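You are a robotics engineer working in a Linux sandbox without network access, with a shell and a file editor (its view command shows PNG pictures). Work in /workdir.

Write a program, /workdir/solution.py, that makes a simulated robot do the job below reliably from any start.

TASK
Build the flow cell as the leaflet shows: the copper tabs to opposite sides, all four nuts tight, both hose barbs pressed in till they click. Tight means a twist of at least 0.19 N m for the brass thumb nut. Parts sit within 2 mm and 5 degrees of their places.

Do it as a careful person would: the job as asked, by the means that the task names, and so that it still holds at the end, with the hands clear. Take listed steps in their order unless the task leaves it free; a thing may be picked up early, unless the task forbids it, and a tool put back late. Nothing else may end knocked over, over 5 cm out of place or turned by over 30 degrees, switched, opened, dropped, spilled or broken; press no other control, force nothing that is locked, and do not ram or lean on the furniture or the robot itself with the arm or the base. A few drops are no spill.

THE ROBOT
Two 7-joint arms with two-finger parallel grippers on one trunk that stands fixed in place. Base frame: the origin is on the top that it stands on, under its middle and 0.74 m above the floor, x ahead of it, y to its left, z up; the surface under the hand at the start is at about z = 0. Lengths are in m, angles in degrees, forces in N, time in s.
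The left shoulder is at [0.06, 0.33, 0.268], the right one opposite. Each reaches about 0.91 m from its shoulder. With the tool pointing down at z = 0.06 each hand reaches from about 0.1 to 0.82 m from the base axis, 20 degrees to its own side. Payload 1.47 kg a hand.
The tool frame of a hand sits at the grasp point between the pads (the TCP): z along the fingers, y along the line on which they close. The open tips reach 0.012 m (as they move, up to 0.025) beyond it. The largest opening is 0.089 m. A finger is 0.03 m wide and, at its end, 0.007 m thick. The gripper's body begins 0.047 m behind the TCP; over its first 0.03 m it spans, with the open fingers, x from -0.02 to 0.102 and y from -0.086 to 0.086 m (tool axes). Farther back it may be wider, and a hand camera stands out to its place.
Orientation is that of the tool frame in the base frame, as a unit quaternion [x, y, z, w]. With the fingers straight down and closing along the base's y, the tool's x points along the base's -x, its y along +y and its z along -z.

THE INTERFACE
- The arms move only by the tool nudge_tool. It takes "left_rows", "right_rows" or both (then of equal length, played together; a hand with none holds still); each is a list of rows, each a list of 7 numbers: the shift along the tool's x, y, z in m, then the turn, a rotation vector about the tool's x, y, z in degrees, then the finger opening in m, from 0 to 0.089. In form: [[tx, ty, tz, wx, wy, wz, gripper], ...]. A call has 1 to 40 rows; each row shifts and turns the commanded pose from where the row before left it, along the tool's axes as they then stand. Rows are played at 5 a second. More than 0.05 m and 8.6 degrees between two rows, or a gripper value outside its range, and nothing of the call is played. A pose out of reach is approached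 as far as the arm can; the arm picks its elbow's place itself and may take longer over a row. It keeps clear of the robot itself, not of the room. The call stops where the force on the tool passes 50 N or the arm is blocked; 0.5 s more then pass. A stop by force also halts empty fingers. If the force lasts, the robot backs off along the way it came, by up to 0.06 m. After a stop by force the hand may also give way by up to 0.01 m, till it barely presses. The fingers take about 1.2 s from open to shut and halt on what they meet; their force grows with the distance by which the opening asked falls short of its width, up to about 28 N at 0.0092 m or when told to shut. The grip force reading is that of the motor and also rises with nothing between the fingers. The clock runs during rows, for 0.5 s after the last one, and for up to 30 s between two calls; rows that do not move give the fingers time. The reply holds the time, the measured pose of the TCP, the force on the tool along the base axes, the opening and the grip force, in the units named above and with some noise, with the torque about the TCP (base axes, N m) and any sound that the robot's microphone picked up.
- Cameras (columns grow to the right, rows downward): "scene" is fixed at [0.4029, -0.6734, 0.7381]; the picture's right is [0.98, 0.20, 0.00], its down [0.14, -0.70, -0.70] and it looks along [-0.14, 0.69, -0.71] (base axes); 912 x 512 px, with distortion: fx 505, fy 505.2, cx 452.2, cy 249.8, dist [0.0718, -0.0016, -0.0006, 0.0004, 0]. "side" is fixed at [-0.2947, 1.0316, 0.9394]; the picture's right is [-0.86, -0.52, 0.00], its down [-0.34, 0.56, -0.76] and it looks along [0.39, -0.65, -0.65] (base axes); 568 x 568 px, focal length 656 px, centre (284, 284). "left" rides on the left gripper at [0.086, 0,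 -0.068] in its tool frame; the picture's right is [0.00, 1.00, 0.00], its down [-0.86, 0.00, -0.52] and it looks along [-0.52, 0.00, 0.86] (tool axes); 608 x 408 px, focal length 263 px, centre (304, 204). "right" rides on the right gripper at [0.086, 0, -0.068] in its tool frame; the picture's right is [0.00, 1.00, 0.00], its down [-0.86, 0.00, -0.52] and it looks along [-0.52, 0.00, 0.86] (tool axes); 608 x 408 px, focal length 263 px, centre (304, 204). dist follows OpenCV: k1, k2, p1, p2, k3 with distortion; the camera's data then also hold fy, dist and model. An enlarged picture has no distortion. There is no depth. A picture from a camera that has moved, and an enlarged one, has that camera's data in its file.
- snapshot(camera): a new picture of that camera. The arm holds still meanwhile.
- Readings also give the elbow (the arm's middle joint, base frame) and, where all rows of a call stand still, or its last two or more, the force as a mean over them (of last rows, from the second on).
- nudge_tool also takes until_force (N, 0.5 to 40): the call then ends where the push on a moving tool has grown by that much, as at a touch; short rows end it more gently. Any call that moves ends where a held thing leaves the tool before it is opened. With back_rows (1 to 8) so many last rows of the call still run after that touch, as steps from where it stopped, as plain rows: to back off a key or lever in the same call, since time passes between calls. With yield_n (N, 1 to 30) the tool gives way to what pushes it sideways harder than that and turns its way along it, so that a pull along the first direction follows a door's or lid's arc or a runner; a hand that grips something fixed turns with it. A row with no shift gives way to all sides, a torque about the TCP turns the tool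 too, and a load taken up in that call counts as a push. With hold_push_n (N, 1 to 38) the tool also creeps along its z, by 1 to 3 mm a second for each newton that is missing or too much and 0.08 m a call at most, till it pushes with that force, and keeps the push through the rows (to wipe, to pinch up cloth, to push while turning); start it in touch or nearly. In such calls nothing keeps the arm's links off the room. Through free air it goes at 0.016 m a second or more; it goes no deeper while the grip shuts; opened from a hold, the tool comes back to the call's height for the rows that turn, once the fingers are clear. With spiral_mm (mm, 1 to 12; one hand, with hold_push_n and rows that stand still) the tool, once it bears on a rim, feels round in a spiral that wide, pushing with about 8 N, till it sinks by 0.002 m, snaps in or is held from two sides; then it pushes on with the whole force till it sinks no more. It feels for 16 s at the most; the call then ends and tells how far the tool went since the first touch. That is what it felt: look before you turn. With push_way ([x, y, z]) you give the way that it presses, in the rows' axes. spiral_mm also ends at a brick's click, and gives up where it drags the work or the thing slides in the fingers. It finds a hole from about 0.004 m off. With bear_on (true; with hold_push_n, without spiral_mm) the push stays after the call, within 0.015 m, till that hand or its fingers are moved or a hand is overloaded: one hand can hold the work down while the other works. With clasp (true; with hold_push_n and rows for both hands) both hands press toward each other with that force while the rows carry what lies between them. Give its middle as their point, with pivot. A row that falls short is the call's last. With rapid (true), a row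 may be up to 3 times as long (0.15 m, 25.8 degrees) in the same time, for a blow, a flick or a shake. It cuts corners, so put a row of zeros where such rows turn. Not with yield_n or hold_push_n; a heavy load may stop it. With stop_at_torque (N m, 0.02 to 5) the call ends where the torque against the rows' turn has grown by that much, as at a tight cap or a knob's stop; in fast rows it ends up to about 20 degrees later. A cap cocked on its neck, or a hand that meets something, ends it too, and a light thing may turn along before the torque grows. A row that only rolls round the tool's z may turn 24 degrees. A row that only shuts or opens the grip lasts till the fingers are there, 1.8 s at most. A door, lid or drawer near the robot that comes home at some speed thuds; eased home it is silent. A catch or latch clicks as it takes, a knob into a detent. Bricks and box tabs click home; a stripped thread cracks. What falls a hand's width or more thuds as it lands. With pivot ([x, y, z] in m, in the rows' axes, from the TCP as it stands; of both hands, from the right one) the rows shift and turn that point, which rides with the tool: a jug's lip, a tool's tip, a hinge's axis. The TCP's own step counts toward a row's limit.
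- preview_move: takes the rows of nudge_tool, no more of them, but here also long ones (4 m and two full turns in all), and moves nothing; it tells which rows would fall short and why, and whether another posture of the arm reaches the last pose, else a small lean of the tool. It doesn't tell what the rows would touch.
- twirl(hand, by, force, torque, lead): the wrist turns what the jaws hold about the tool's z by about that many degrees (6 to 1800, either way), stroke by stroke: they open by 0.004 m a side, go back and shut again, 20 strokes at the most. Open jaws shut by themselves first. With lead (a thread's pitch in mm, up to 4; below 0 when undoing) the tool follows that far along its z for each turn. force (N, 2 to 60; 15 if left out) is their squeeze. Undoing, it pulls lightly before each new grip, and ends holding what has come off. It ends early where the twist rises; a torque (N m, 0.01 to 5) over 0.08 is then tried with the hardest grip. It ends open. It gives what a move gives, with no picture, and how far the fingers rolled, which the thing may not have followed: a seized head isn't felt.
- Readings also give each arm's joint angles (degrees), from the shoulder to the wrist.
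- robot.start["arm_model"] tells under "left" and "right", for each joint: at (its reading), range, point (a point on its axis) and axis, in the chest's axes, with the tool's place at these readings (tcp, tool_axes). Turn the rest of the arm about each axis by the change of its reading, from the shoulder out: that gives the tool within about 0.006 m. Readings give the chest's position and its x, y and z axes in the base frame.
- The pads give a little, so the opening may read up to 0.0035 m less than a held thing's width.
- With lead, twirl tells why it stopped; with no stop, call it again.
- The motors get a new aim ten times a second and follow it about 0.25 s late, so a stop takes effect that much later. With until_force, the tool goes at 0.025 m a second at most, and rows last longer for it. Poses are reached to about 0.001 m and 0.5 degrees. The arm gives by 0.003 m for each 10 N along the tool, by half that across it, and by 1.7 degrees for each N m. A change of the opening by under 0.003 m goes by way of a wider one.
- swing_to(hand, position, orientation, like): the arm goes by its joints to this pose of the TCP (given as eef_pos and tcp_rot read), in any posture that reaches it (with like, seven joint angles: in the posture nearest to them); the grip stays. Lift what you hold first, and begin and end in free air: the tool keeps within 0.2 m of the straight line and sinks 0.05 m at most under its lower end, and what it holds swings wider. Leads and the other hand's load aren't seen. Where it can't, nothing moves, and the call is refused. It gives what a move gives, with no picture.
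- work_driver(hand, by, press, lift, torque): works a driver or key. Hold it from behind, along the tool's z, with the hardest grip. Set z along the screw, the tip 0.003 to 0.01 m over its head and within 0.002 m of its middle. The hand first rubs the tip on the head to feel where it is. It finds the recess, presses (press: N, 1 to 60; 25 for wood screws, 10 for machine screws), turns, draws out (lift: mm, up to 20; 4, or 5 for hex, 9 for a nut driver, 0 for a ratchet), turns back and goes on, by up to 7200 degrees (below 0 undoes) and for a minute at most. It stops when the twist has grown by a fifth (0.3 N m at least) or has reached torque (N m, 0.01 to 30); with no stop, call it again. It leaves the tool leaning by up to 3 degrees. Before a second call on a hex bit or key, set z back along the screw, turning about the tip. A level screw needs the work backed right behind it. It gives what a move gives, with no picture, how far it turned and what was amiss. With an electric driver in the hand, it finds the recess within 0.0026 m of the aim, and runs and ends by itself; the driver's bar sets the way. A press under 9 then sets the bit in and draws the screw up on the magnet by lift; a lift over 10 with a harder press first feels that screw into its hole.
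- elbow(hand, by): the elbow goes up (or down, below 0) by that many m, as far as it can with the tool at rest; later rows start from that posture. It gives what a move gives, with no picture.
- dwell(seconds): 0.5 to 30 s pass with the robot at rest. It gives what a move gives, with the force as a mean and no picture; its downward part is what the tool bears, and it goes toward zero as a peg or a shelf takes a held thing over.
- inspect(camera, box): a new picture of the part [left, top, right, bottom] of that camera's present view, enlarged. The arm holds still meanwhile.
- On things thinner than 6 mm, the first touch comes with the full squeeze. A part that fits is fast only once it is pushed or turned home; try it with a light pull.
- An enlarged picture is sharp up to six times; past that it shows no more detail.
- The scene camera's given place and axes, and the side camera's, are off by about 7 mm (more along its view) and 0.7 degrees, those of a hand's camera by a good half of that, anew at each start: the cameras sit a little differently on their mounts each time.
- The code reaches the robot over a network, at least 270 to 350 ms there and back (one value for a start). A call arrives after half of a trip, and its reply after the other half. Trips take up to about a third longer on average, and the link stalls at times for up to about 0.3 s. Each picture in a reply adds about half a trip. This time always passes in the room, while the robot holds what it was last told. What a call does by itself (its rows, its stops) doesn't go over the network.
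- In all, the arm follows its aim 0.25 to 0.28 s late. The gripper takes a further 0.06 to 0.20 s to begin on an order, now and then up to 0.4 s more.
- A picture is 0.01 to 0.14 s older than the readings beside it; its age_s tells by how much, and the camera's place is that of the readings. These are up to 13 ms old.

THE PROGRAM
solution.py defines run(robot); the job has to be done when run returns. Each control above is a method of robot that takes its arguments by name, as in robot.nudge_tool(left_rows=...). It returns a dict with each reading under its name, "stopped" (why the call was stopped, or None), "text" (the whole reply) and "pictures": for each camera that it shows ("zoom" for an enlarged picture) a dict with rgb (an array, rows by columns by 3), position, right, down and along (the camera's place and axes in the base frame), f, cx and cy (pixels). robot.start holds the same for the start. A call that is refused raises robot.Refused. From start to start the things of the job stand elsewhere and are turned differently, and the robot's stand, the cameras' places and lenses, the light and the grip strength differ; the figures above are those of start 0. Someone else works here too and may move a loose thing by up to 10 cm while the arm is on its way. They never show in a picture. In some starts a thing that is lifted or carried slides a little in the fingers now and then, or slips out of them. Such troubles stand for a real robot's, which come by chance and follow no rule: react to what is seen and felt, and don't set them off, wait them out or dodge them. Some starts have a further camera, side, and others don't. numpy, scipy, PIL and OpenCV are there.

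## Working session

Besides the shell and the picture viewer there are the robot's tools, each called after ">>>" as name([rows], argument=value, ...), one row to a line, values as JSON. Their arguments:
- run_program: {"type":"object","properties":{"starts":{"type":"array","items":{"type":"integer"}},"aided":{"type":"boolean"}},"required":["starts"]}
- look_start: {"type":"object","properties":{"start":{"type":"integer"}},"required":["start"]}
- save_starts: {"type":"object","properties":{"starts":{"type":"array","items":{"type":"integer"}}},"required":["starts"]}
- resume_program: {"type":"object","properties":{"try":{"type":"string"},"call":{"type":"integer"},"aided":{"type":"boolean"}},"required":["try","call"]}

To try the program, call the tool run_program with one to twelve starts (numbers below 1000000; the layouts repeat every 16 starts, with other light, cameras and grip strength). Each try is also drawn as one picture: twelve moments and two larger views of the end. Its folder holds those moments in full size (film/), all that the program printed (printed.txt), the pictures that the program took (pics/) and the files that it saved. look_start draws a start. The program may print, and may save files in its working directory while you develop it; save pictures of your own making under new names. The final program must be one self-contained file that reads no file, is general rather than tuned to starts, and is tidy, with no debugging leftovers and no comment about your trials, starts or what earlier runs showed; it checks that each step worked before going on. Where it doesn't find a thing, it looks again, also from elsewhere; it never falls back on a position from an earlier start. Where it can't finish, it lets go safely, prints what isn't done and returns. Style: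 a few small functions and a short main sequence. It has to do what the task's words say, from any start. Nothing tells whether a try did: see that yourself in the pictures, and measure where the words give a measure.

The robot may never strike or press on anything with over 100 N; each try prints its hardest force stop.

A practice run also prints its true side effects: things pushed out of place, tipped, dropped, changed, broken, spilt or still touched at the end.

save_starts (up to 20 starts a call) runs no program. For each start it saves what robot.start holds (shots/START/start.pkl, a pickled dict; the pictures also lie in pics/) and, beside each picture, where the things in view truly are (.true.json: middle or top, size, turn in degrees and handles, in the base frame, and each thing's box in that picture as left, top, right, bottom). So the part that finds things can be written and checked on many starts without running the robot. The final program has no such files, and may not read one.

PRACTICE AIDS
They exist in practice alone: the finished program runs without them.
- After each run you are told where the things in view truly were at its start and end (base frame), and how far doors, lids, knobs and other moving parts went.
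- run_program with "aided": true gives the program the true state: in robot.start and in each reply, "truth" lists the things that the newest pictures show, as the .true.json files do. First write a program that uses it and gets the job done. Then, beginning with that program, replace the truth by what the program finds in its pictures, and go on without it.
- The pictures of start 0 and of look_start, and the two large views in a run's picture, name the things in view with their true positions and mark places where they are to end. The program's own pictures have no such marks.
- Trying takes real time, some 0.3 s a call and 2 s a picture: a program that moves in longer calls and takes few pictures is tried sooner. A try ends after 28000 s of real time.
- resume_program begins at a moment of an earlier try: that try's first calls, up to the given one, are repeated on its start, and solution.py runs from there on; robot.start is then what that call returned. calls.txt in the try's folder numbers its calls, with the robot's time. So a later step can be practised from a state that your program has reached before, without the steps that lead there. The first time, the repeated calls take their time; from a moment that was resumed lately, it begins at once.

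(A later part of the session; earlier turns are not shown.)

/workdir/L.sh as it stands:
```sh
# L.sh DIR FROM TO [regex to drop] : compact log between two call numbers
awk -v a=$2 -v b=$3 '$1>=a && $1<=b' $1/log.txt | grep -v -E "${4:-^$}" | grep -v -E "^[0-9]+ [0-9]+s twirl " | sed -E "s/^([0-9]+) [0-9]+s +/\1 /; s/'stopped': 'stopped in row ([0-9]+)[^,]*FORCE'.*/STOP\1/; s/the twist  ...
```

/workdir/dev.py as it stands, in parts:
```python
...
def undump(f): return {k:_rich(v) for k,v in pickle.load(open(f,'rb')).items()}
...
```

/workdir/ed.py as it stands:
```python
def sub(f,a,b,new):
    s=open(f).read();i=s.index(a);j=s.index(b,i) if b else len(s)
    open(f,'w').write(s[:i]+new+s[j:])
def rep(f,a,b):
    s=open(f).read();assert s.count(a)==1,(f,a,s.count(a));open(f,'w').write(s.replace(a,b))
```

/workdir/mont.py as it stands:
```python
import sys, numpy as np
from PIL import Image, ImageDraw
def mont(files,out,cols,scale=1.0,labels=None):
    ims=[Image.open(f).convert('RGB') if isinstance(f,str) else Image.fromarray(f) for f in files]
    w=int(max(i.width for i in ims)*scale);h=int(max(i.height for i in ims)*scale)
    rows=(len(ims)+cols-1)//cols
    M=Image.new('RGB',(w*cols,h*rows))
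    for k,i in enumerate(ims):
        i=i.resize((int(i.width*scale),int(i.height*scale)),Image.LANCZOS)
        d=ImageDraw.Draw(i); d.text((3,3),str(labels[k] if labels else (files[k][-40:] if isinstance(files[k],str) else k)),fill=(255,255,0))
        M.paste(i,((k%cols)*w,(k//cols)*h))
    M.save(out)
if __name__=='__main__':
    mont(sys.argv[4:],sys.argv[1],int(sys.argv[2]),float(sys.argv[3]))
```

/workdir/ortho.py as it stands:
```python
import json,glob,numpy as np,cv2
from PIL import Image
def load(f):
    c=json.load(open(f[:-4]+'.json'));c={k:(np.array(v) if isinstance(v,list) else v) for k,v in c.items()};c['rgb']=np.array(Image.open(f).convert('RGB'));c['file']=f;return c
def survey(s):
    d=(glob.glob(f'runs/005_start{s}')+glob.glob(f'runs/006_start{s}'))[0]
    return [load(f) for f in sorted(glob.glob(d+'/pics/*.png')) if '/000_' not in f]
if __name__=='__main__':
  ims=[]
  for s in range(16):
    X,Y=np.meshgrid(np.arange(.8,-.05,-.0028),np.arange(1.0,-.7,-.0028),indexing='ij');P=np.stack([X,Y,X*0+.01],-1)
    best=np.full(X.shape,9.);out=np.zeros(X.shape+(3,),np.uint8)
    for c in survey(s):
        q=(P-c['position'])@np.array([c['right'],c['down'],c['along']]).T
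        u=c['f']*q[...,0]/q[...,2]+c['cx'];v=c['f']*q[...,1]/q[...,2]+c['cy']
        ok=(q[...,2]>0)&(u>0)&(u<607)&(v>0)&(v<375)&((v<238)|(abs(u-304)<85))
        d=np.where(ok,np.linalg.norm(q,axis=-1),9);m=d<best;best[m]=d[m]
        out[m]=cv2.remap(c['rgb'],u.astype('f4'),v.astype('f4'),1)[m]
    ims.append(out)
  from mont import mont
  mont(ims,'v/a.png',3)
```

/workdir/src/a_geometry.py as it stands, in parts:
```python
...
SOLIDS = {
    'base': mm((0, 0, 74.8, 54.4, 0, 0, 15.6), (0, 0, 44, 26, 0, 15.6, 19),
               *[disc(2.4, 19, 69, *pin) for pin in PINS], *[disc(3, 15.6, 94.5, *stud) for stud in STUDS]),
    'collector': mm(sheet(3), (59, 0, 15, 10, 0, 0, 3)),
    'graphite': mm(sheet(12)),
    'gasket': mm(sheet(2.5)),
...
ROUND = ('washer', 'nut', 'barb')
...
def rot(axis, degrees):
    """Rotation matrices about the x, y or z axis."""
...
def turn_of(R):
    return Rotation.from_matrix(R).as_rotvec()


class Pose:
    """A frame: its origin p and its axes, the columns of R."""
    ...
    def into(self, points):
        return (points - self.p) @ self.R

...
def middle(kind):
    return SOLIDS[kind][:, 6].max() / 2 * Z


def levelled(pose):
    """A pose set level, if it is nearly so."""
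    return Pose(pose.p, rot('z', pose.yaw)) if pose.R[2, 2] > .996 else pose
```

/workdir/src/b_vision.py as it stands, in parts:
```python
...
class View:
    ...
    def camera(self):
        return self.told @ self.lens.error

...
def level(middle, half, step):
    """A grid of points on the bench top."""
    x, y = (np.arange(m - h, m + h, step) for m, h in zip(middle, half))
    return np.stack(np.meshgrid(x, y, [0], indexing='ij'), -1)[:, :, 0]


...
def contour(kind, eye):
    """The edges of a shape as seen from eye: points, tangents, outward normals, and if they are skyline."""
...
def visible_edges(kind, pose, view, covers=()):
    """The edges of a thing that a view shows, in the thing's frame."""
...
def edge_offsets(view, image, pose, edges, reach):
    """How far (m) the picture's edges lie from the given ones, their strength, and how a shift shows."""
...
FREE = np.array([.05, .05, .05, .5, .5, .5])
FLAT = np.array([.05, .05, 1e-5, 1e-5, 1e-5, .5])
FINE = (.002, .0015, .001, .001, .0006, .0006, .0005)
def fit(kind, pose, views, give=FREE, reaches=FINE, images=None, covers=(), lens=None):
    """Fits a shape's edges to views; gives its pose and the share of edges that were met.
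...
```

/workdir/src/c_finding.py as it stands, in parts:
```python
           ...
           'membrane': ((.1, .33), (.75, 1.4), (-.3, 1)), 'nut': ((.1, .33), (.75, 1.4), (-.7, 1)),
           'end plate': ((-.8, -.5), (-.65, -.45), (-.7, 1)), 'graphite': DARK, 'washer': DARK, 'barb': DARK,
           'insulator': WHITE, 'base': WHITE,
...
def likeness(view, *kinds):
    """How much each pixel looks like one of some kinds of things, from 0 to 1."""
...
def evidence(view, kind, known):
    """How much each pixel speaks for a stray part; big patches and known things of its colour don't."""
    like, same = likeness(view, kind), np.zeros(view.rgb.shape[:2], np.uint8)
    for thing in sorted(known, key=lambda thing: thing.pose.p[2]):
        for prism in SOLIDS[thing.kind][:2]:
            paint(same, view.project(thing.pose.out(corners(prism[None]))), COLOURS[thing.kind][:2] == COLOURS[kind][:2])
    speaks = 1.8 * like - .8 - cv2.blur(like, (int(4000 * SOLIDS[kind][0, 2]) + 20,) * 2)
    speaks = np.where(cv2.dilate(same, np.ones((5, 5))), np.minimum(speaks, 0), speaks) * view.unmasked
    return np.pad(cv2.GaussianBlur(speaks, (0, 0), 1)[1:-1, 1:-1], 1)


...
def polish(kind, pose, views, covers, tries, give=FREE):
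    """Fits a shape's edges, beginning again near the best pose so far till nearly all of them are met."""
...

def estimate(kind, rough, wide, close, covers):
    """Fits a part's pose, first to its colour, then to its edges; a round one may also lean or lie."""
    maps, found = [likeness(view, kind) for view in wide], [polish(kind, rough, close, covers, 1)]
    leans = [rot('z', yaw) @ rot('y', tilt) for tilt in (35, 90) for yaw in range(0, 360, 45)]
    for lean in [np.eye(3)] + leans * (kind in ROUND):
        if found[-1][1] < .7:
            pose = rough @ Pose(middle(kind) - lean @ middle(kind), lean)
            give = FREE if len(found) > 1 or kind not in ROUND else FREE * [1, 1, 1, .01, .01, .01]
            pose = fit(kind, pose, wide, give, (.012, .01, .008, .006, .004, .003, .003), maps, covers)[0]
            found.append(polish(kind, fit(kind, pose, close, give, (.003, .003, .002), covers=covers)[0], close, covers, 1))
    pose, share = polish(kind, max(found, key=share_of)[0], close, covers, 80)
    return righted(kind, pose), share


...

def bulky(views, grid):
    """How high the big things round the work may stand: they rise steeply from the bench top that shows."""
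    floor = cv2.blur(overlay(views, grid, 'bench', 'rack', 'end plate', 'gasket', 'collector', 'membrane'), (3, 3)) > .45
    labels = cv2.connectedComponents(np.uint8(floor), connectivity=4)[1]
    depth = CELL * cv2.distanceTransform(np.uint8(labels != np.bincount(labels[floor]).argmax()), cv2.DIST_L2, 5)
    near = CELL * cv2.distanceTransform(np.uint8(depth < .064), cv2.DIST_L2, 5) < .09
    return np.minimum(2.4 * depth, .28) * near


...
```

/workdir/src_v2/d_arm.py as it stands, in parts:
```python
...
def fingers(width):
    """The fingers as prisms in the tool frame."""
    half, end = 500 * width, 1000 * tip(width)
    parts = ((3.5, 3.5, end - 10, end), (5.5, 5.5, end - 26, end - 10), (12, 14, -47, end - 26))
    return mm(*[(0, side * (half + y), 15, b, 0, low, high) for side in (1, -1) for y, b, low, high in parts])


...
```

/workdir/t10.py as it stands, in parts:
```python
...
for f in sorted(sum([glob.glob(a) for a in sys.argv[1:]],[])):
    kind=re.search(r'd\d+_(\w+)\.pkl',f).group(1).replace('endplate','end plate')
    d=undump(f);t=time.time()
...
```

```bash
cd /workdir && python3 - <<'E'
from ed import *
rep('src/c_finding.py',"""    speaks = 1.8 * like - .8 - cv2.blur(like, (int(4000 * SOLIDS[kind][0, 2]) + 20,) * 2)
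""","""    size = 1000 * SOLIDS[kind][0, 2]
    speaks = 1.8 * like - .8 - cv2.blur(like, (int(4 * size) + 20,) * 2)
""")
rep('src/c_finding.py',"cv2.GaussianBlur(speaks, (0, 0), 1)","cv2.GaussianBlur(speaks, (0, 0), .5 + size / 20)")
sub('src/c_finding.py',"def estimate(","def bulky(",'''def estimate(kind, rough, wide, close, covers, askew=False):
    """Fits a part's pose, first to its colour, then to its edges; a round one that may be askew is tried all ways."""
    maps, found = [likeness(view, kind) for view in wide], [polish(kind, rough, close, covers, 1)]
    leans = [rot('y', 180)] + [rot('z', yaw) @ rot('y', tilt) for tilt in (40, 90, 140) for yaw in range(0, 360, 60)]
    for lean in [np.eye(3)] + leans * (askew and kind in ROUND):
        if max(found, key=share_of)[1] < .7 + .1 * askew:
            pose = rough @ Pose(middle(kind) - lean @ middle(kind), lean)
            if len(found) == 1:
                give = FREE if askew or kind not in ROUND else FREE * [1, 1, 1, .01, .01, .01]
                pose = fit(kind, pose, wide, give, (.012, .01, .008, .006, .004, .003, .003), maps, covers)[0]
            found.append(polish(kind, fit(kind, pose, close, give, (.003, .003, .002), covers=covers)[0], close, covers, 1))
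    pose, share = polish(kind, max(found, key=share_of)[0], close, covers, 40)
    return righted(kind, pose), share


def righted(kind, pose):
    """Of the poses in which a shape looks the same, the one with its top up and, if it is round, its y axis level."""
    if pose.R[2, 2] < 0 and kind not in ('nut', 'barb', 'end plate'):
        pose = pose @ Pose(2 * middle(kind), rot('x', 180))
    if kind in ROUND:
        x, y, z = pose.R[:, 2]
        pose = Pose(pose.p, rot('z', np.degrees(np.arctan2(y, x))) @ rot('y', np.degrees(np.arctan2(np.hypot(x, y), z))))
    return pose if kind == 'end plate' else levelled(pose)


''')
E
cat > t11.py <<'E'
# visible fraction and share of all dumps
from dev import *
import sys,time,re
res={}
for f in sorted(glob.glob('runs/023_start[029]/d*.pkl')):
    kind=re.search(r'd\d+_(\w+)\.pkl',f).group(1).replace('endplate','end plate')
    if kind=='calib': continue
    d=undump(f)
    fr=lambda k,p,vs,c: sum(len(visible_edges(k,p,v,c)[0]) for v in vs)/sum(len(contour(k,p.into(v.camera.p))[0]) for v in vs)
    if kind=='cell':
        k=d['kind'];v=d['view'];held=np.linalg.norm(v.fingers[0][0].p-d['pose'].p)<.035
        cov=[c for c in d['covers'] if np.linalg.norm(c[0].p-d['pose'].p)>1e-6]
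        res.setdefault((k,'held' if held else 'placed'),[]).append(fr(k,d['pose'],[v],cov))
        if k in ROUND:
            res.setdefault(('mark ep',),[]).append(fr('end plate',d['base']@Pose([0,0,.063]),[v],[c for c in d['covers'] if c[0].p[2]>.07]))
        else: res.setdefault(('mark base',k),[]).append(fr('base',d['base'],[v],d['covers']))
    else:
        res.setdefault((kind,'loose'),[]).append(fr(kind,d['rough'],d['close'][-2:],d['covers']))
for k,v in sorted(res.items()): print(k,len(v),np.percentile(v,[0,10,50,100]))
E
python3 t11.py
```

```text
('barb', 'held') 15 [0.69 0.69 0.69 0.8 ]
('barb', 'loose') 8 [0.63 0.74 0.79 0.8 ]
('barb', 'placed') 17 [0.68 0.76 0.77 0.8 ]
('collector', 'held') 12 [0.91 0.91 0.96 0.96]
('collector', 'loose') 8 [0.33 0.78 0.98 0.98]
('collector', 'placed') 6 [0.96 0.96 0.96 0.96]
('end plate', 'loose') 9 [0.72 0.73 0.85 0.98]
('end plate', 'placed') 9 [0.69 0.73 0.76 0.85]
('gasket', 'held') 12 [0.95 0.95 0.98 1.  ]
('gasket', 'loose') 6 [1. 1. 1. 1.]
('gasket', 'placed') 6 [1. 1. 1. 1.]
('graphite', 'held') 12 [0.92 0.92 1.   1.  ]
('graphite', 'loose') 13 [0.93 0.96 1.   1.  ]
('graphite', 'placed') 6 [1. 1. 1. 1.]
('insulator', 'held') 6 [0.91 0.92 0.97 1.  ]
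('insulator', 'loose') 3 [1. 1. 1. 1.]
('insulator', 'placed') 3 [1. 1. 1. 1.]
('mark base', 'collector') 18 [0.5  0.51 0.63 0.88]
('mark base', 'end plate') 9 [0.06 0.12 0.19 0.35]
('mark base', 'gasket') 18 [0.54 0.55 0.65 0.83]
('mark base', 'graphite') 18 [0.51 0.52 0.61 0.83]
('mark base', 'insulator') 9 [0.43 0.43 0.49 0.7 ]
('mark base', 'membrane') 9 [0.51 0.51 0.61 0.81]
('mark ep',) 294 [0.42 0.49 0.64 0.96]
('membrane', 'held') 6 [0.94 0.94 0.97 1.  ]
('membrane', 'loose') 3 [1. 1. 1. 1.]
('membrane', 'placed') 3 [1. 1. 1. 1.]
('nut', 'held') 74 [0.57 0.6  0.62 0.62]
('nut', 'loose') 20 [0.31 0.62 0.62 0.63]
('nut', 'placed') 97 [0.59 0.6  0.62 0.69]
('washer', 'held') 78 [0.74 0.78 0.91 1.  ]
('washer', 'loose') 21 [1. 1. 1. 1.]
('washer', 'placed') 13 [1. 1. 1. 1.]
```

```bash
cd /workdir && for s in 0 9 15; do grep -E "====| entry " -B1 runs/023_start$s/log.txt | grep -E "====|w[0-9]" | sed -E 's/.*(==== [a-z]+).*/\1/; s/.* (w[0-9.]+\/[0-9]+).*/\1/' | grep -v -E "w(58|57|22|31|32|40|20|88|89)\.[0-9]/[0-9]$" | uniq | tr '\n' ' ' | cut -c1-900; echo; done; grep -h -E " w-?0\.[0-9]/" runs/02[23]_*/log.txt | sed -E 's/.* (w-?[0-9.]+\/[0-9]+).*/\1/' | sort | uniq -c; grep -h -E "twirl 0" runs/023_start9/log.txt | cut -c1-330 | head -30
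```

```text
==== collector w52.0/28 ==== graphite w52.0/28 ==== gasket w51.7/28 ==== membrane w52.1/27 ==== gasket w52.1/27 ==== graphite w51.8/27 ==== collector w51.9/27 ==== insulator w52.1/27 ==== end w34.0/28 ==== washer w14.7/28 ==== washer w16.1/28 w15.8/28 ==== washer w15.8/28 ==== washer w14.8/28 ==== washer w16.0/28 ==== nut w25.2/28 ==== nut w25.3/28 ==== nut w25.4/28 ==== nut w25.8/28 w25.8/27 w25.8/28 w25.1/28 w36.1/0 ==== barb w14.1/28 ==== barb w14.0/28 

==== collector w52.1/28 ==== graphite w52.1/27 ==== gasket w52.1/27 ==== membrane w52.1/27 ==== gasket w51.8/27 ==== graphite w52.0/27 ==== collector w52.0/27 ==== insulator w51.7/27 ==== end w44.3/0 ==== end w33.8/28 ==== washer w15.8/28 ==== washer w15.5/28 ==== washer w16.0/28 ==== washer w15.1/28 ==== washer w15.9/28 ==== nut w26.2/28 w26.2/27 w26.2/28 ==== nut w24.9/28 ==== nut w25.9/28 w25.9/27 w25.7/29 ==== nut w25.6/28 w25.6/27 ==== nut w26.2/28 w35.4/0 ==== barb w14.0/28 ==== barb w13.9/28 w19.9/0 ==== barb w14.0/28 

==== collector w51.9/27 ==== graphite w52.1/28 ==== gasket w52.2/27 ==== membrane w52.2/27 ==== gasket w51.7/27 ==== graphite w52.3/28 ==== collector w51.7/27 ==== insulator w52.1/27 ==== end w34.2/28 ==== washer w16.1/28 ==== washer w14.8/28 w14.8/29 w14.8/28 w14.8/27 w21.9/0 ==== washer w15.7/28 w15.7/29 w15.7/28 ==== washer w15.4/28 w14.9/28 ==== washer w16.2/27 w16.2/28 w15.7/28 w15.7/27 ==== nut w26.1/28 ==== nut w25.3/28 ==== nut w35.8/0 ==== nut w26.0/28 ==== nut w25.6/28 ==== nut w25.5/27 w25.3/28 w25.3/27 ==== nut w35.1/0 ==== nut w35.7/0 ==== nut w35.5/0 ==== nut 

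      4 w0.0/15
      2 w0.0/21
      1 w0.0/23
      2 w0.1/15
      1 w0.1/16
      1 w0.2/15
      1 w0.2/20
      2 w0.2/21
      1 w0.2/23
985 1835s     l twirl 0 {'by': 1500, 'lead': 1, 'force': 15, 'torque': 0.05} (226.6 382.3 120.4 y-19.3 t0.2) F [ 0.8  0.  -0.5] w38.3/0 J  {'stopped': 'the twist at the wrist rose to the torque asked for', 'fingers rolled': 292.0, 'strokes': 7} 
994 1909s     l twirl 0 {'by': 1500, 'lead': 1, 'force': 15, 'torque': 0.05} (227.1 382.5 115.7 y-119.7 t0.5) F [-0.4  0.2 -0.5] w38.1/0 J  {'fingers rolled': 930.0, 'strokes': 6} 
997 1969s     l twirl 0 {'by': 1500, 'lead': 1, 'force': 15, 'torque': 0.05} (226.6 382.0 115.5 y-25.7 t0.9) F [ 0.   0.2 -0.5] w38.4/0 J  {'stopped': 'the twist at the wrist rose to the torque asked for', 'fingers rolled': 434.0, 'strokes': 6} 
1008 2054s     r twirl 0 {'by': 1500, 'lead': 1, 'force': 15, 'torque': 0.05} (293.1 277.9 118.0 y-89.5 t0.6) F [ 0.6 -0.5  0.7] w38.7/0 J  {'fingers rolled': 930.0, 'strokes': 6} 
1011 2119s     r twirl 0 {'by': 1500, 'lead': 1, 'force': 15, 'torque': 0.05} (293.0 278.6 117.3 y-99.7 t0.7) F [-1.  -0.3 -0.9] w39.1/0 J  {'fingers rolled': 910.0, 'strokes': 6} 
1014 2159s     r twirl 0 {'by': 1500, 'lead': 1, 'force': 15, 'torque': 0.05} (292.9 278.4 114.6 y-42.5 t0.4) F [0.5 0.3 0.3] w38.6/0 J  {'stopped': 'the twist at the wrist rose to the torque asked for', 'fingers rolled': 327.0, 'strokes': 4} 
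1024 2247s     l twirl 0 {'by': 1500, 'lead': 1, 'force': 15, 'torque': 0.05} (293.7 382.7 115.3 y-160.5 t0.5) F [ 0.2  0.4 -0.1] w38.6/0 J  {'fingers rolled': 1210.0, 'strokes': 7} 
1027 2296s     l twirl 0 {'by': 1500, 'lead': 1, 'force': 15, 'torque': 0.05} (292.4 382.1 114.8 y-18.6 t0.5) F [-0.5 -1.1  0. ] w39.4/0 J  {'stopped': 'the twist at the wrist rose to the torque asked for', 'fingers rolled': 444.0, 'strokes': 5} 
1035 2372s     l twirl 0 {'by': 1500, 'lead': 1, 'force': 15, 'torque': 0.05} (227.3 278.1 117.2 y-159.7 t0.3) F [ 0.4 -0.6  0.2] w38.2/0 J  {'fingers rolled': 970.0, 'strokes': 6} 
1035 2372s twirl 0.01, 0.16] | left_wrist_torque: [0.0, -0.01, 0.0] | left_gripper_width: 0.0382 | left_gripper_force: 0.0 | left_joint angles: [38.0, -69.7, -26.6, 179.2, -26.9, 70.3, -122.1] | left_elbow: [-0.1269, 0.5095, 0.4139] | right_eef_pos: [0.1981, -0.6218, 0.3467] | right_tcp_rot: [0.845, -0.534, -0.002, -0.002] | rig
1038 2440s     l twirl 0 {'by': 1500, 'lead': 1, 'force': 15, 'torque': 0.05} (226.7 278.1 115.6 y-160.4 t0.5) F [0.4 0.6 0.2] w38.5/0 J  {'fingers rolled': 900.0, 'strokes': 6} 
1041 2491s     l twirl 0 {'by': 1500, 'lead': 1, 'force': 15, 'torque': 0.05} (227.5 278.3 114.4 y-87.1 t0.7) F [ 0.2  0.  -1.8] w38.4/0 J  {'stopped': 'the twist at the wrist rose to the torque asked for', 'fingers rolled': 315.0, 'strokes': 6} 
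1049 2524s     l twirl 0 {'by': 1500, 'lead': 1, 'force': 15, 'torque': 0.25} (227.0 383.5 116.0 y76.6 t0.4) F [ 0.6 -0.3  0.4] w38.3/0 J  {'stopped': 'the twist at the wrist rose to the torque asked for', 'fingers rolled': 2.0, 'strokes': 2} 
1060 2577s     r twirl 0 {'by': 1500, 'lead': 1, 'force': 15, 'torque': 0.25} (293.0 278.2 113.6 y-53.7 t0.3) F [ 0.7 -0.2  1. ] w39.6/0 J  {'stopped': 'the twist at the wrist rose to the torque asked for', 'fingers rolled': 224.0, 'strokes': 3} 
1071 2613s     l twirl 0 {'by': 1500, 'lead': 1, 'force': 15, 'torque': 0.25} (292.4 382.7 115.5 y-54.6 t0.4) F [0.  0.3 0.1] w38.3/0 J  {'stopped': 'the twist at the wrist rose to the torque asked for', 'fingers rolled': 21.0, 'strokes': 2} 
1079 2652s     l twirl 0 {'by': 1500, 'lead': 1, 'force': 15, 'torque': 0.25} (227.0 278.3 114.6 y-128.2 t0.3) F [-0.5  0.3  0.1] w37.9/0 J  {'stopped': 'the twist at the wrist rose to the torque asked for', 'fingers rolled': 232.0, 'strokes': 3} 
1088 2686s     l twirl 0 {'by': 1500, 'lead': 1, 'force': 15, 'torque': 0.25} (227.0 382.1 115.7 y73.7 t0.5) F [-0.3  0.4  0.8] w39.8/0 J  {'stopped': 'the twist at the wrist rose to the torque asked for', 'fingers rolled': 2.0, 'strokes': 2} 
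1099 2722s     r twirl 0 {'by': 1500, 'lead': 1, 'force': 15, 'torque': 0.25} (293.0 278.3 113.9 y-84.5 t0.2) F [-0.2  0.6 -0.2] w38.4/0 J  {'stopped': 'the twist at the wrist rose to the torque asked for', 'fingers rolled': 21.0, 'strokes': 2} 
1109 2758s     l twirl 0 {'by': 1500, 'lead': 1, 'force': 15, 'torque': 0.25} (292.7 381.7 118.0 y-111.8 t0.1) F [ 0.5  0.5 -0.2] w39.6/0 J  {'stopped': 'the twist at the wrist rose to the torque asked for', 'fingers rolled': 17.0, 'strokes': 2} 
1117 2781s     l twirl 0 {'by': 1500, 'lead': 1, 'force': 15, 'torque': 0.25} (227.2 277.3 115.1 y-96.6 t0.2) F [ 0.6 -0.7 -0.4] w38.6/0 J  {'stopped': 'the twist at the wrist rose to the torque asked for', 'fingers rolled': 2.0, 'strokes': 2} 
```

```bash
cd /workdir && cat exp4.py; W=150 sh L.sh runs/024_start0 300 470 | grep -v -E "preview|plan|sighted|measured|hover|early" | head -90
```

```text
def circle(hand, centre, radius, phase=0, **options):
    return hand.move(*[centre + rot('z', phase + a) @ X * radius for a in range(0, 361, 45)], **options)

def where(bench):
    return bench.base.pose.inverse() @ bench.busy.pose @ bench.held

def trials(bench, kind, seat, entry, plans):
    rng = np.random.default_rng(1)
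    thing = pick(bench, kind)
    measure(bench, thing, bench.base.pose @ seat)
    take(bench, thing, bench.base.pose @ seat)
    hand = bench.busy
    seat = bench.base.pose.inverse() @ bench.deliveries(hand, thing, bench.held, bench.base.pose @ seat)[0][1]
    lift(bench)
    bench.travel(hand, tool_for(bench, seat, .112), tool_for(bench, seat, .08))
    line_up(bench)
    for i, (how, r) in enumerate(plans):
        offset = (rot('z', rng.uniform(0, 360)) @ X)[:2] * r / 1000
        hand.move(tool_for(bench, seat, entry + .008), step=.005)
        if i % 2 == 0:
            line_up(bench)
        goal = tool_for(bench, seat, entry + .002, offset)
        hand.move(goal)
        deep = goal + -.007 * Z
        hand.move(deep, step=.001, until_force=10)
        first, k = where(bench), 0
        inside = lambda: load_height(bench) < entry - .0035
        if not inside():
            if how == 'push':
                k = 1
                hand.move(goal + -.011 * Z, step=.001, until_force=20)
            elif how in ('circle', 'circleuf'):
                for k, radius in enumerate((.001, .0016, .0022, .0028), 1):
                    circle(hand, deep, radius, **({'until_force': 4} if how == 'circleuf' else {}))
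                    if inside():
                        break
            elif how == 'spiral':
                k = 1
                r_ = hand.call('nudge_tool', **{hand.name + '_rows': [[0] * 6 + [0]] * 2}, hold_push_n=6, spiral_mm=3)
                note('spiraltext', r_['text'][-400:].replace('\n', ' | '))
        note('RESULT', kind, how, r, 'first', first, 'stage', k, 'in' if inside() else 'OUT', where(bench), hand.force)
        hand.move(hand.aim + .003 * Z, step=.002)
    hand.move(tool_for(bench, seat, entry + .012), step=.005)
    set_down(bench)

def plate_trials(bench):
    kind, seat, entry = PLATES[-1]
    thing = pick(bench, kind)
    measure(bench, thing, bench.base.pose @ seat)
    take(bench, thing, bench.base.pose @ seat)
    hand = bench.busy
    seat = bench.base.pose.inverse() @ bench.deliveries(hand, thing, bench.held, bench.base.pose @ seat)[0][1]
    enter(bench, seat, entry)
    for offset in np.array([(0, 0), (0, 1.3), (0, -1.3), (1.3, 0), (-1.3, 0), (1, 1), (-1, -1), (0, 0)]) / 1000:
        hand.move(tool_for(bench, seat, .072, offset), step=.003)
        hand.move(tool_for(bench, seat, .058, offset), step=.001, until_force=5)
        first, f1 = where(bench), hand.force
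        if load_height(bench) > .061:
            hand.move(tool_for(bench, seat, .058, offset), step=.001, until_force=15)
            note('harder', where(bench), hand.force)
        if load_height(bench) > .061:
            circle(hand, tool_for(bench, seat, .06), .001)
        note('RESULT', kind, offset * 1e3, first, f1, 'then', where(bench), hand.force)
    hand.move(tool_for(bench, seat, .11), step=.004)
    set_down(bench)

def run(robot):
    robot = Logged(robot)
    bench = Bench(robot)
    bench.wanted = [kind for kind, _, _ in PLATES + WASHERS + NUTS + BARBS]
    list_parts(bench, find_base(bench))
    radii = (0, .6, 1.2, 1.8, 0, 1.2)
    for step, args in ((trials, (*WASHERS[0], [(h, r) for r in radii for h in ('push', 'circle', 'circleuf')])),
                       (trials, (*NUTS[1], [(h, r) for r in radii[:4] for h in ('push', 'circle', 'circleuf')] + [('spiral', r) for r in (1.2, 1.8, 2.4, 1.2)])),
                       (plate_trials, ())):
        try:
            step(bench, *args)
        except Trouble as e:
            note('TROUBLE', e)
            recover(bench)
300 r nudge 3 (344.6 21.5 119.7 y-73.7 t4.6) F [ 1.4 -0.6 -1.7] w25.3/28 
301 r nudge 4 (345.1 22.7 134.6 y-73.2 t4.6) F [-0.1 0.7 -0.1] w25.3/28 
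302 r nudge 4 (344.8 23.3 145.1 y-73.2 t4.6) F [ 0. 0.1 -0.2] w25.3/28 
303 r nudge 2 (345.0 22.7 171.0 y-73.2 t4.6) F [-0.8 -1. 0.6] w25.3/28 
303 set down [3.168 (180.0 150.0 0.0 y-90.0 t0.0)]
305 r nudge 10 (182.1 145.3 69.4 y-74.2 t4.2) F [-0.6 -0.2 -0.1] w25.3/28 J [-50 -31 121 122 43 48 118] 
306 r nudge 11 {uf4} (182.7 143.5 30.2 y-74.2 t4.2) F [-0.5 0.3 1.5] w25.3/28 J [-55 -35 128 122 48 43 115] {STOP11
307 r nudge 2 (182.7 143.5 30.1 y-74.2 t4.2) F [-0.1 0.2 -0.5] w31.3/0 
308 r nudge 4 (182.5 142.6 41.9 y-74.2 t4.2) F [ 0.1 0.4 -1.4] w31.3/0 
309 r nudge 2 (182.4 142.9 82.0 y-74.2 t4.2) F [-0.1 0.4 0.7] w31.3/0 
311 r nudge 18 (218.7 -114.4 163.3 y40.1 t10.9) F [-0.1 0.3 0.7] w88.8/0 J [-63 53 122 149 -37 80 48] 
315 r nudge 11 (140.3 -85.7 162.9 y99.9 t10.9) F [ 0.6 -0.4 -0.2] w88.8/0 J [-41 55 125 151 -42 85 14] 
319 r nudge 23 (145.1 -155.3 113.2 y-50.2 t15.0) F [ 0.8 -0.4 -0.3] w44.1/0 J [-79 47 153 170 -32 69 150] 
321 r nudge 3 (153.0 -165.2 65.3 y-50.2 t15.0) F [ 0.1 0.2 -0.1] w44.1/0 
322 r nudge 6 {uf4} (156.3 -168.7 44.8 y-50.2 t14.9) F [ 0.7 -1. 0.2] w44.1/0 J [-82 34 144 176 -44 50 153] 
323 r nudge 6 {uf4} (157.4 -169.0 41.1 y-50.2 t15.0) F [ 0.1 -0.1 0.6] w44.1/0 J [-84 32 146 176 -43 48 152] 
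324 r nudge 2 (157.3 -169.0 41.0 y-50.2 t14.9) F [ 1.1 -0.7 -0.1] w34.0/28 
325 r nudge 4 (156.8 -169.9 50.5 y-50.2 t14.9) F [ 0.8 0.3 -4.1] w34.0/28 
326 r nudge 2 (157.3 -169.2 76.7 y-50.1 t15.0) F [ 0. -0.1 -3.9] w34.0/28 
328 r nudge 40 (298.4 57.9 189.6 y-112.8 t15.0) F [ 0.5 -0.4 -4.3] w34.0/28 J [-7 58 94 104 -51 100 -150] 
329 r nudge 5 (309.2 76.0 153.6 y-89.2 t14.9) F [ 0. -0.5 -3.7] w34.0/27 J [-1 62 91 103 -60 100 -170] 
330 mark (308.9 79.3 0.0 y89.6 t0.0) 0.434
330 TROUBLE the base is not made out
331 r nudge 2 (309.2 76.0 153.7 y-89.2 t14.9) F [-0.1 0. -3.5] w34.0/28 
332 r nudge 4 (308.8 76.4 164.0 y-89.2 t14.9) F [-0.2 0.3 -3.4] w34.0/28 
333 r nudge 2 (308.2 76.3 188.7 y-89.4 t15.0) F [-0.8 0.7 -4.8] w34.0/27 
333 set down [2.636 (300.0 -170.0 0.0 y60.0 t0.0)]
334 r elbow 0 {'by': 0.2} (308.2 76.3 188.6 y-89.2 t14.9) F [-0.1 -0.3 -4.3] w34.0/28 {'right hand out of reach, approached as far as the arm can': 'r
336 r nudge 12 (299.5 -172.1 81.1 y-120.0 t15.1) F [-0.1 1. -3.3] w34.0/28 J [-60 57 100 147 -57 82 -156] 
337 r nudge 11 {uf4} (298.0 -171.5 47.4 y-120.3 t14.4) F [ 0. 0.4 -4.3] w34.0/28 J [-58 58 93 148 -62 77 -155] {STOP11
338 r nudge 2 (298.7 -171.2 48.0 y-120.3 t14.4) F [-0.5 0.2 -0.3] w39.8/0 
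339 r nudge 4 (300.0 -168.0 59.5 y-120.3 t14.4) F [ 0.7 0.5 -0.2] w40.1/0 
340 r nudge 2 (299.1 -169.2 98.7 y-120.3 t14.4) F [-0.1 1. 0.3] w40.1/0 
```

```bash
cd /workdir && cat > t8.py <<'E'
from dev import *
rows=[]
for f in sorted(glob.glob('runs/02[34]_start*/d*_calib.pkl')):
    d=undump(f);vs=d['views'];p=d['start']
    for r in ((.01,.008,.006,.005,.004),(.004,.003,.003,.002),FINE): p,sh=fit('base',p,vs,FLAT,r)
    if sh<.6: continue
    for v in vs:
        e=visible_edges('base',p,v);o,s,_,px=edge_offsets(v,v.shades,p,e,.001)
        rows.append(np.c_[e[0]*1e3,e[1][:,2],o*1e3,s])
R=np.concatenate(rows);R=R[R[:,5]>.08]
for name,m in (('stud',np.abs(R[:,1])>28),('pin',np.abs(R[:,1])<4)):
    m=m&(R[:,3]>.9)
    print(name,[(z,round(np.median(R[m&(R[:,2]>=z)&(R[:,2]<z+4),4]),2)) for z in range(18,95,4) if (m&(R[:,2]>=z)&(R[:,2]<z+4)).sum()>5])
for z in np.unique(R[R[:,3]<.1,2].round(1)):
    m=(R[:,3]<.1)&(np.abs(R[:,2]-z)<.06);print(z,m.sum(),np.percentile(R[m,4],[25,50,75]))
E
python3 t8.py
```

```text
stud [(18, np.float64(-0.11)), (22, np.float64(-0.09)), (26, np.float64(-0.06)), (30, np.float64(-0.07)), (34, np.float64(-0.09)), (38, np.float64(-0.09)), (42, np.float64(-0.1)), (46, np.float64(-0.08)), (50, np.float64(-0.08)), (54, np.float64(-0.08)), (58, np.float64(-0.07)), (62, np.float64(-0.09)), (66, np.float64(-0.08)), (70, np.float64(-0.08)), (74, np.float64(-0.07)), (78, np.float64(-0.07)), (82, np.float64(-0.07)), (86, np.float64(-0.07)), (90, np.float64(-0.05))]
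pin [(18, np.float64(-0.1)), (22, np.float64(-0.08)), (26, np.float64(-0.08)), (30, np.float64(-0.1)), (34, np.float64(-0.09)), (38, np.float64(-0.1)), (42, np.float64(-0.09)), (46, np.float64(-0.09)), (50, np.float64(-0.1)), (54, np.float64(-0.07)), (58, np.float64(-0.05)), (62, np.float64(-0.06)), (66, np.float64(0.05))]
0.0 3118 [-0.97 -0.48  0.15]
15.6 16710 [-0.37 -0.07  0.16]
19.0 7168 [-0.15  0.    0.21]
69.0 1527 [-0.29 -0.03  0.23]
94.5 2662 [-0.39 -0.08  0.18]
```

```bash
cd /workdir && cat > t8.py <<'E'
from dev import *
D=[]
for f in sorted(glob.glob('runs/02[34]_start*/d*_calib.pkl'))[:8]:
    d=undump(f);vs=d['views'];p=d['start']
    for r in ((.01,.008,.006,.005,.004),(.004,.003,.003,.002),FINE): p,sh=fit('base',p,vs,FLAT,r)
    if sh>.6: D.append((p,vs))
for bot,top,a,b in ((0,15.6,74.8,54.4),(.8,15.6,74.8,54.4),(1.2,15.6,74.8,54.4),(.8,16,74.5,54.1),(.6,15.8,74.8,54.4),(1,15,75,54.8),(.5,15.5,75,55)):
    SOLIDS['base'][0]=np.array([0,0,a,b,0,bot,top])/1e3
    out=[]
    for p,vs in D:
        q=p;l=vs[0].lens
        for v in vs: v.lens=l
        e0=l.error
        for _ in range(2): q,sh=fit('base',q,vs,FLAT,FINE,lens=l)
        out.append(np.r_[sh*100,(l.error.p-e0.p)*1e3,np.degrees(turn_of(l.error.R@e0.R.T))*10]);l.error=e0
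    print(bot,top,a,b,np.mean(out,0))
E
python3 t8.py
```

```text
0 15.6 74.8 54.4 [78.63  0.   -0.    0.   -0.   -0.   -0.  ]
0.8 15.6 74.8 54.4 [79.08  0.    0.03 -0.02  0.08 -0.02 -0.06]
1.2 15.6 74.8 54.4 [79.52  0.    0.02 -0.03  0.03 -0.02 -0.08]
0.8 16 74.5 54.1 [79.32 -0.09 -0.06 -0.   -0.2   0.25 -0.13]
0.6 15.8 74.8 54.4 [78.39 -0.04 -0.11 -0.   -0.34  0.1   0.04]
1 15 75 54.8 [76.6   0.08  0.21 -0.03  0.72 -0.25 -0.16]
0.5 15.5 75 55 [75.88 -0.08 -0.39  0.06 -0.93  0.22  0.27]
```

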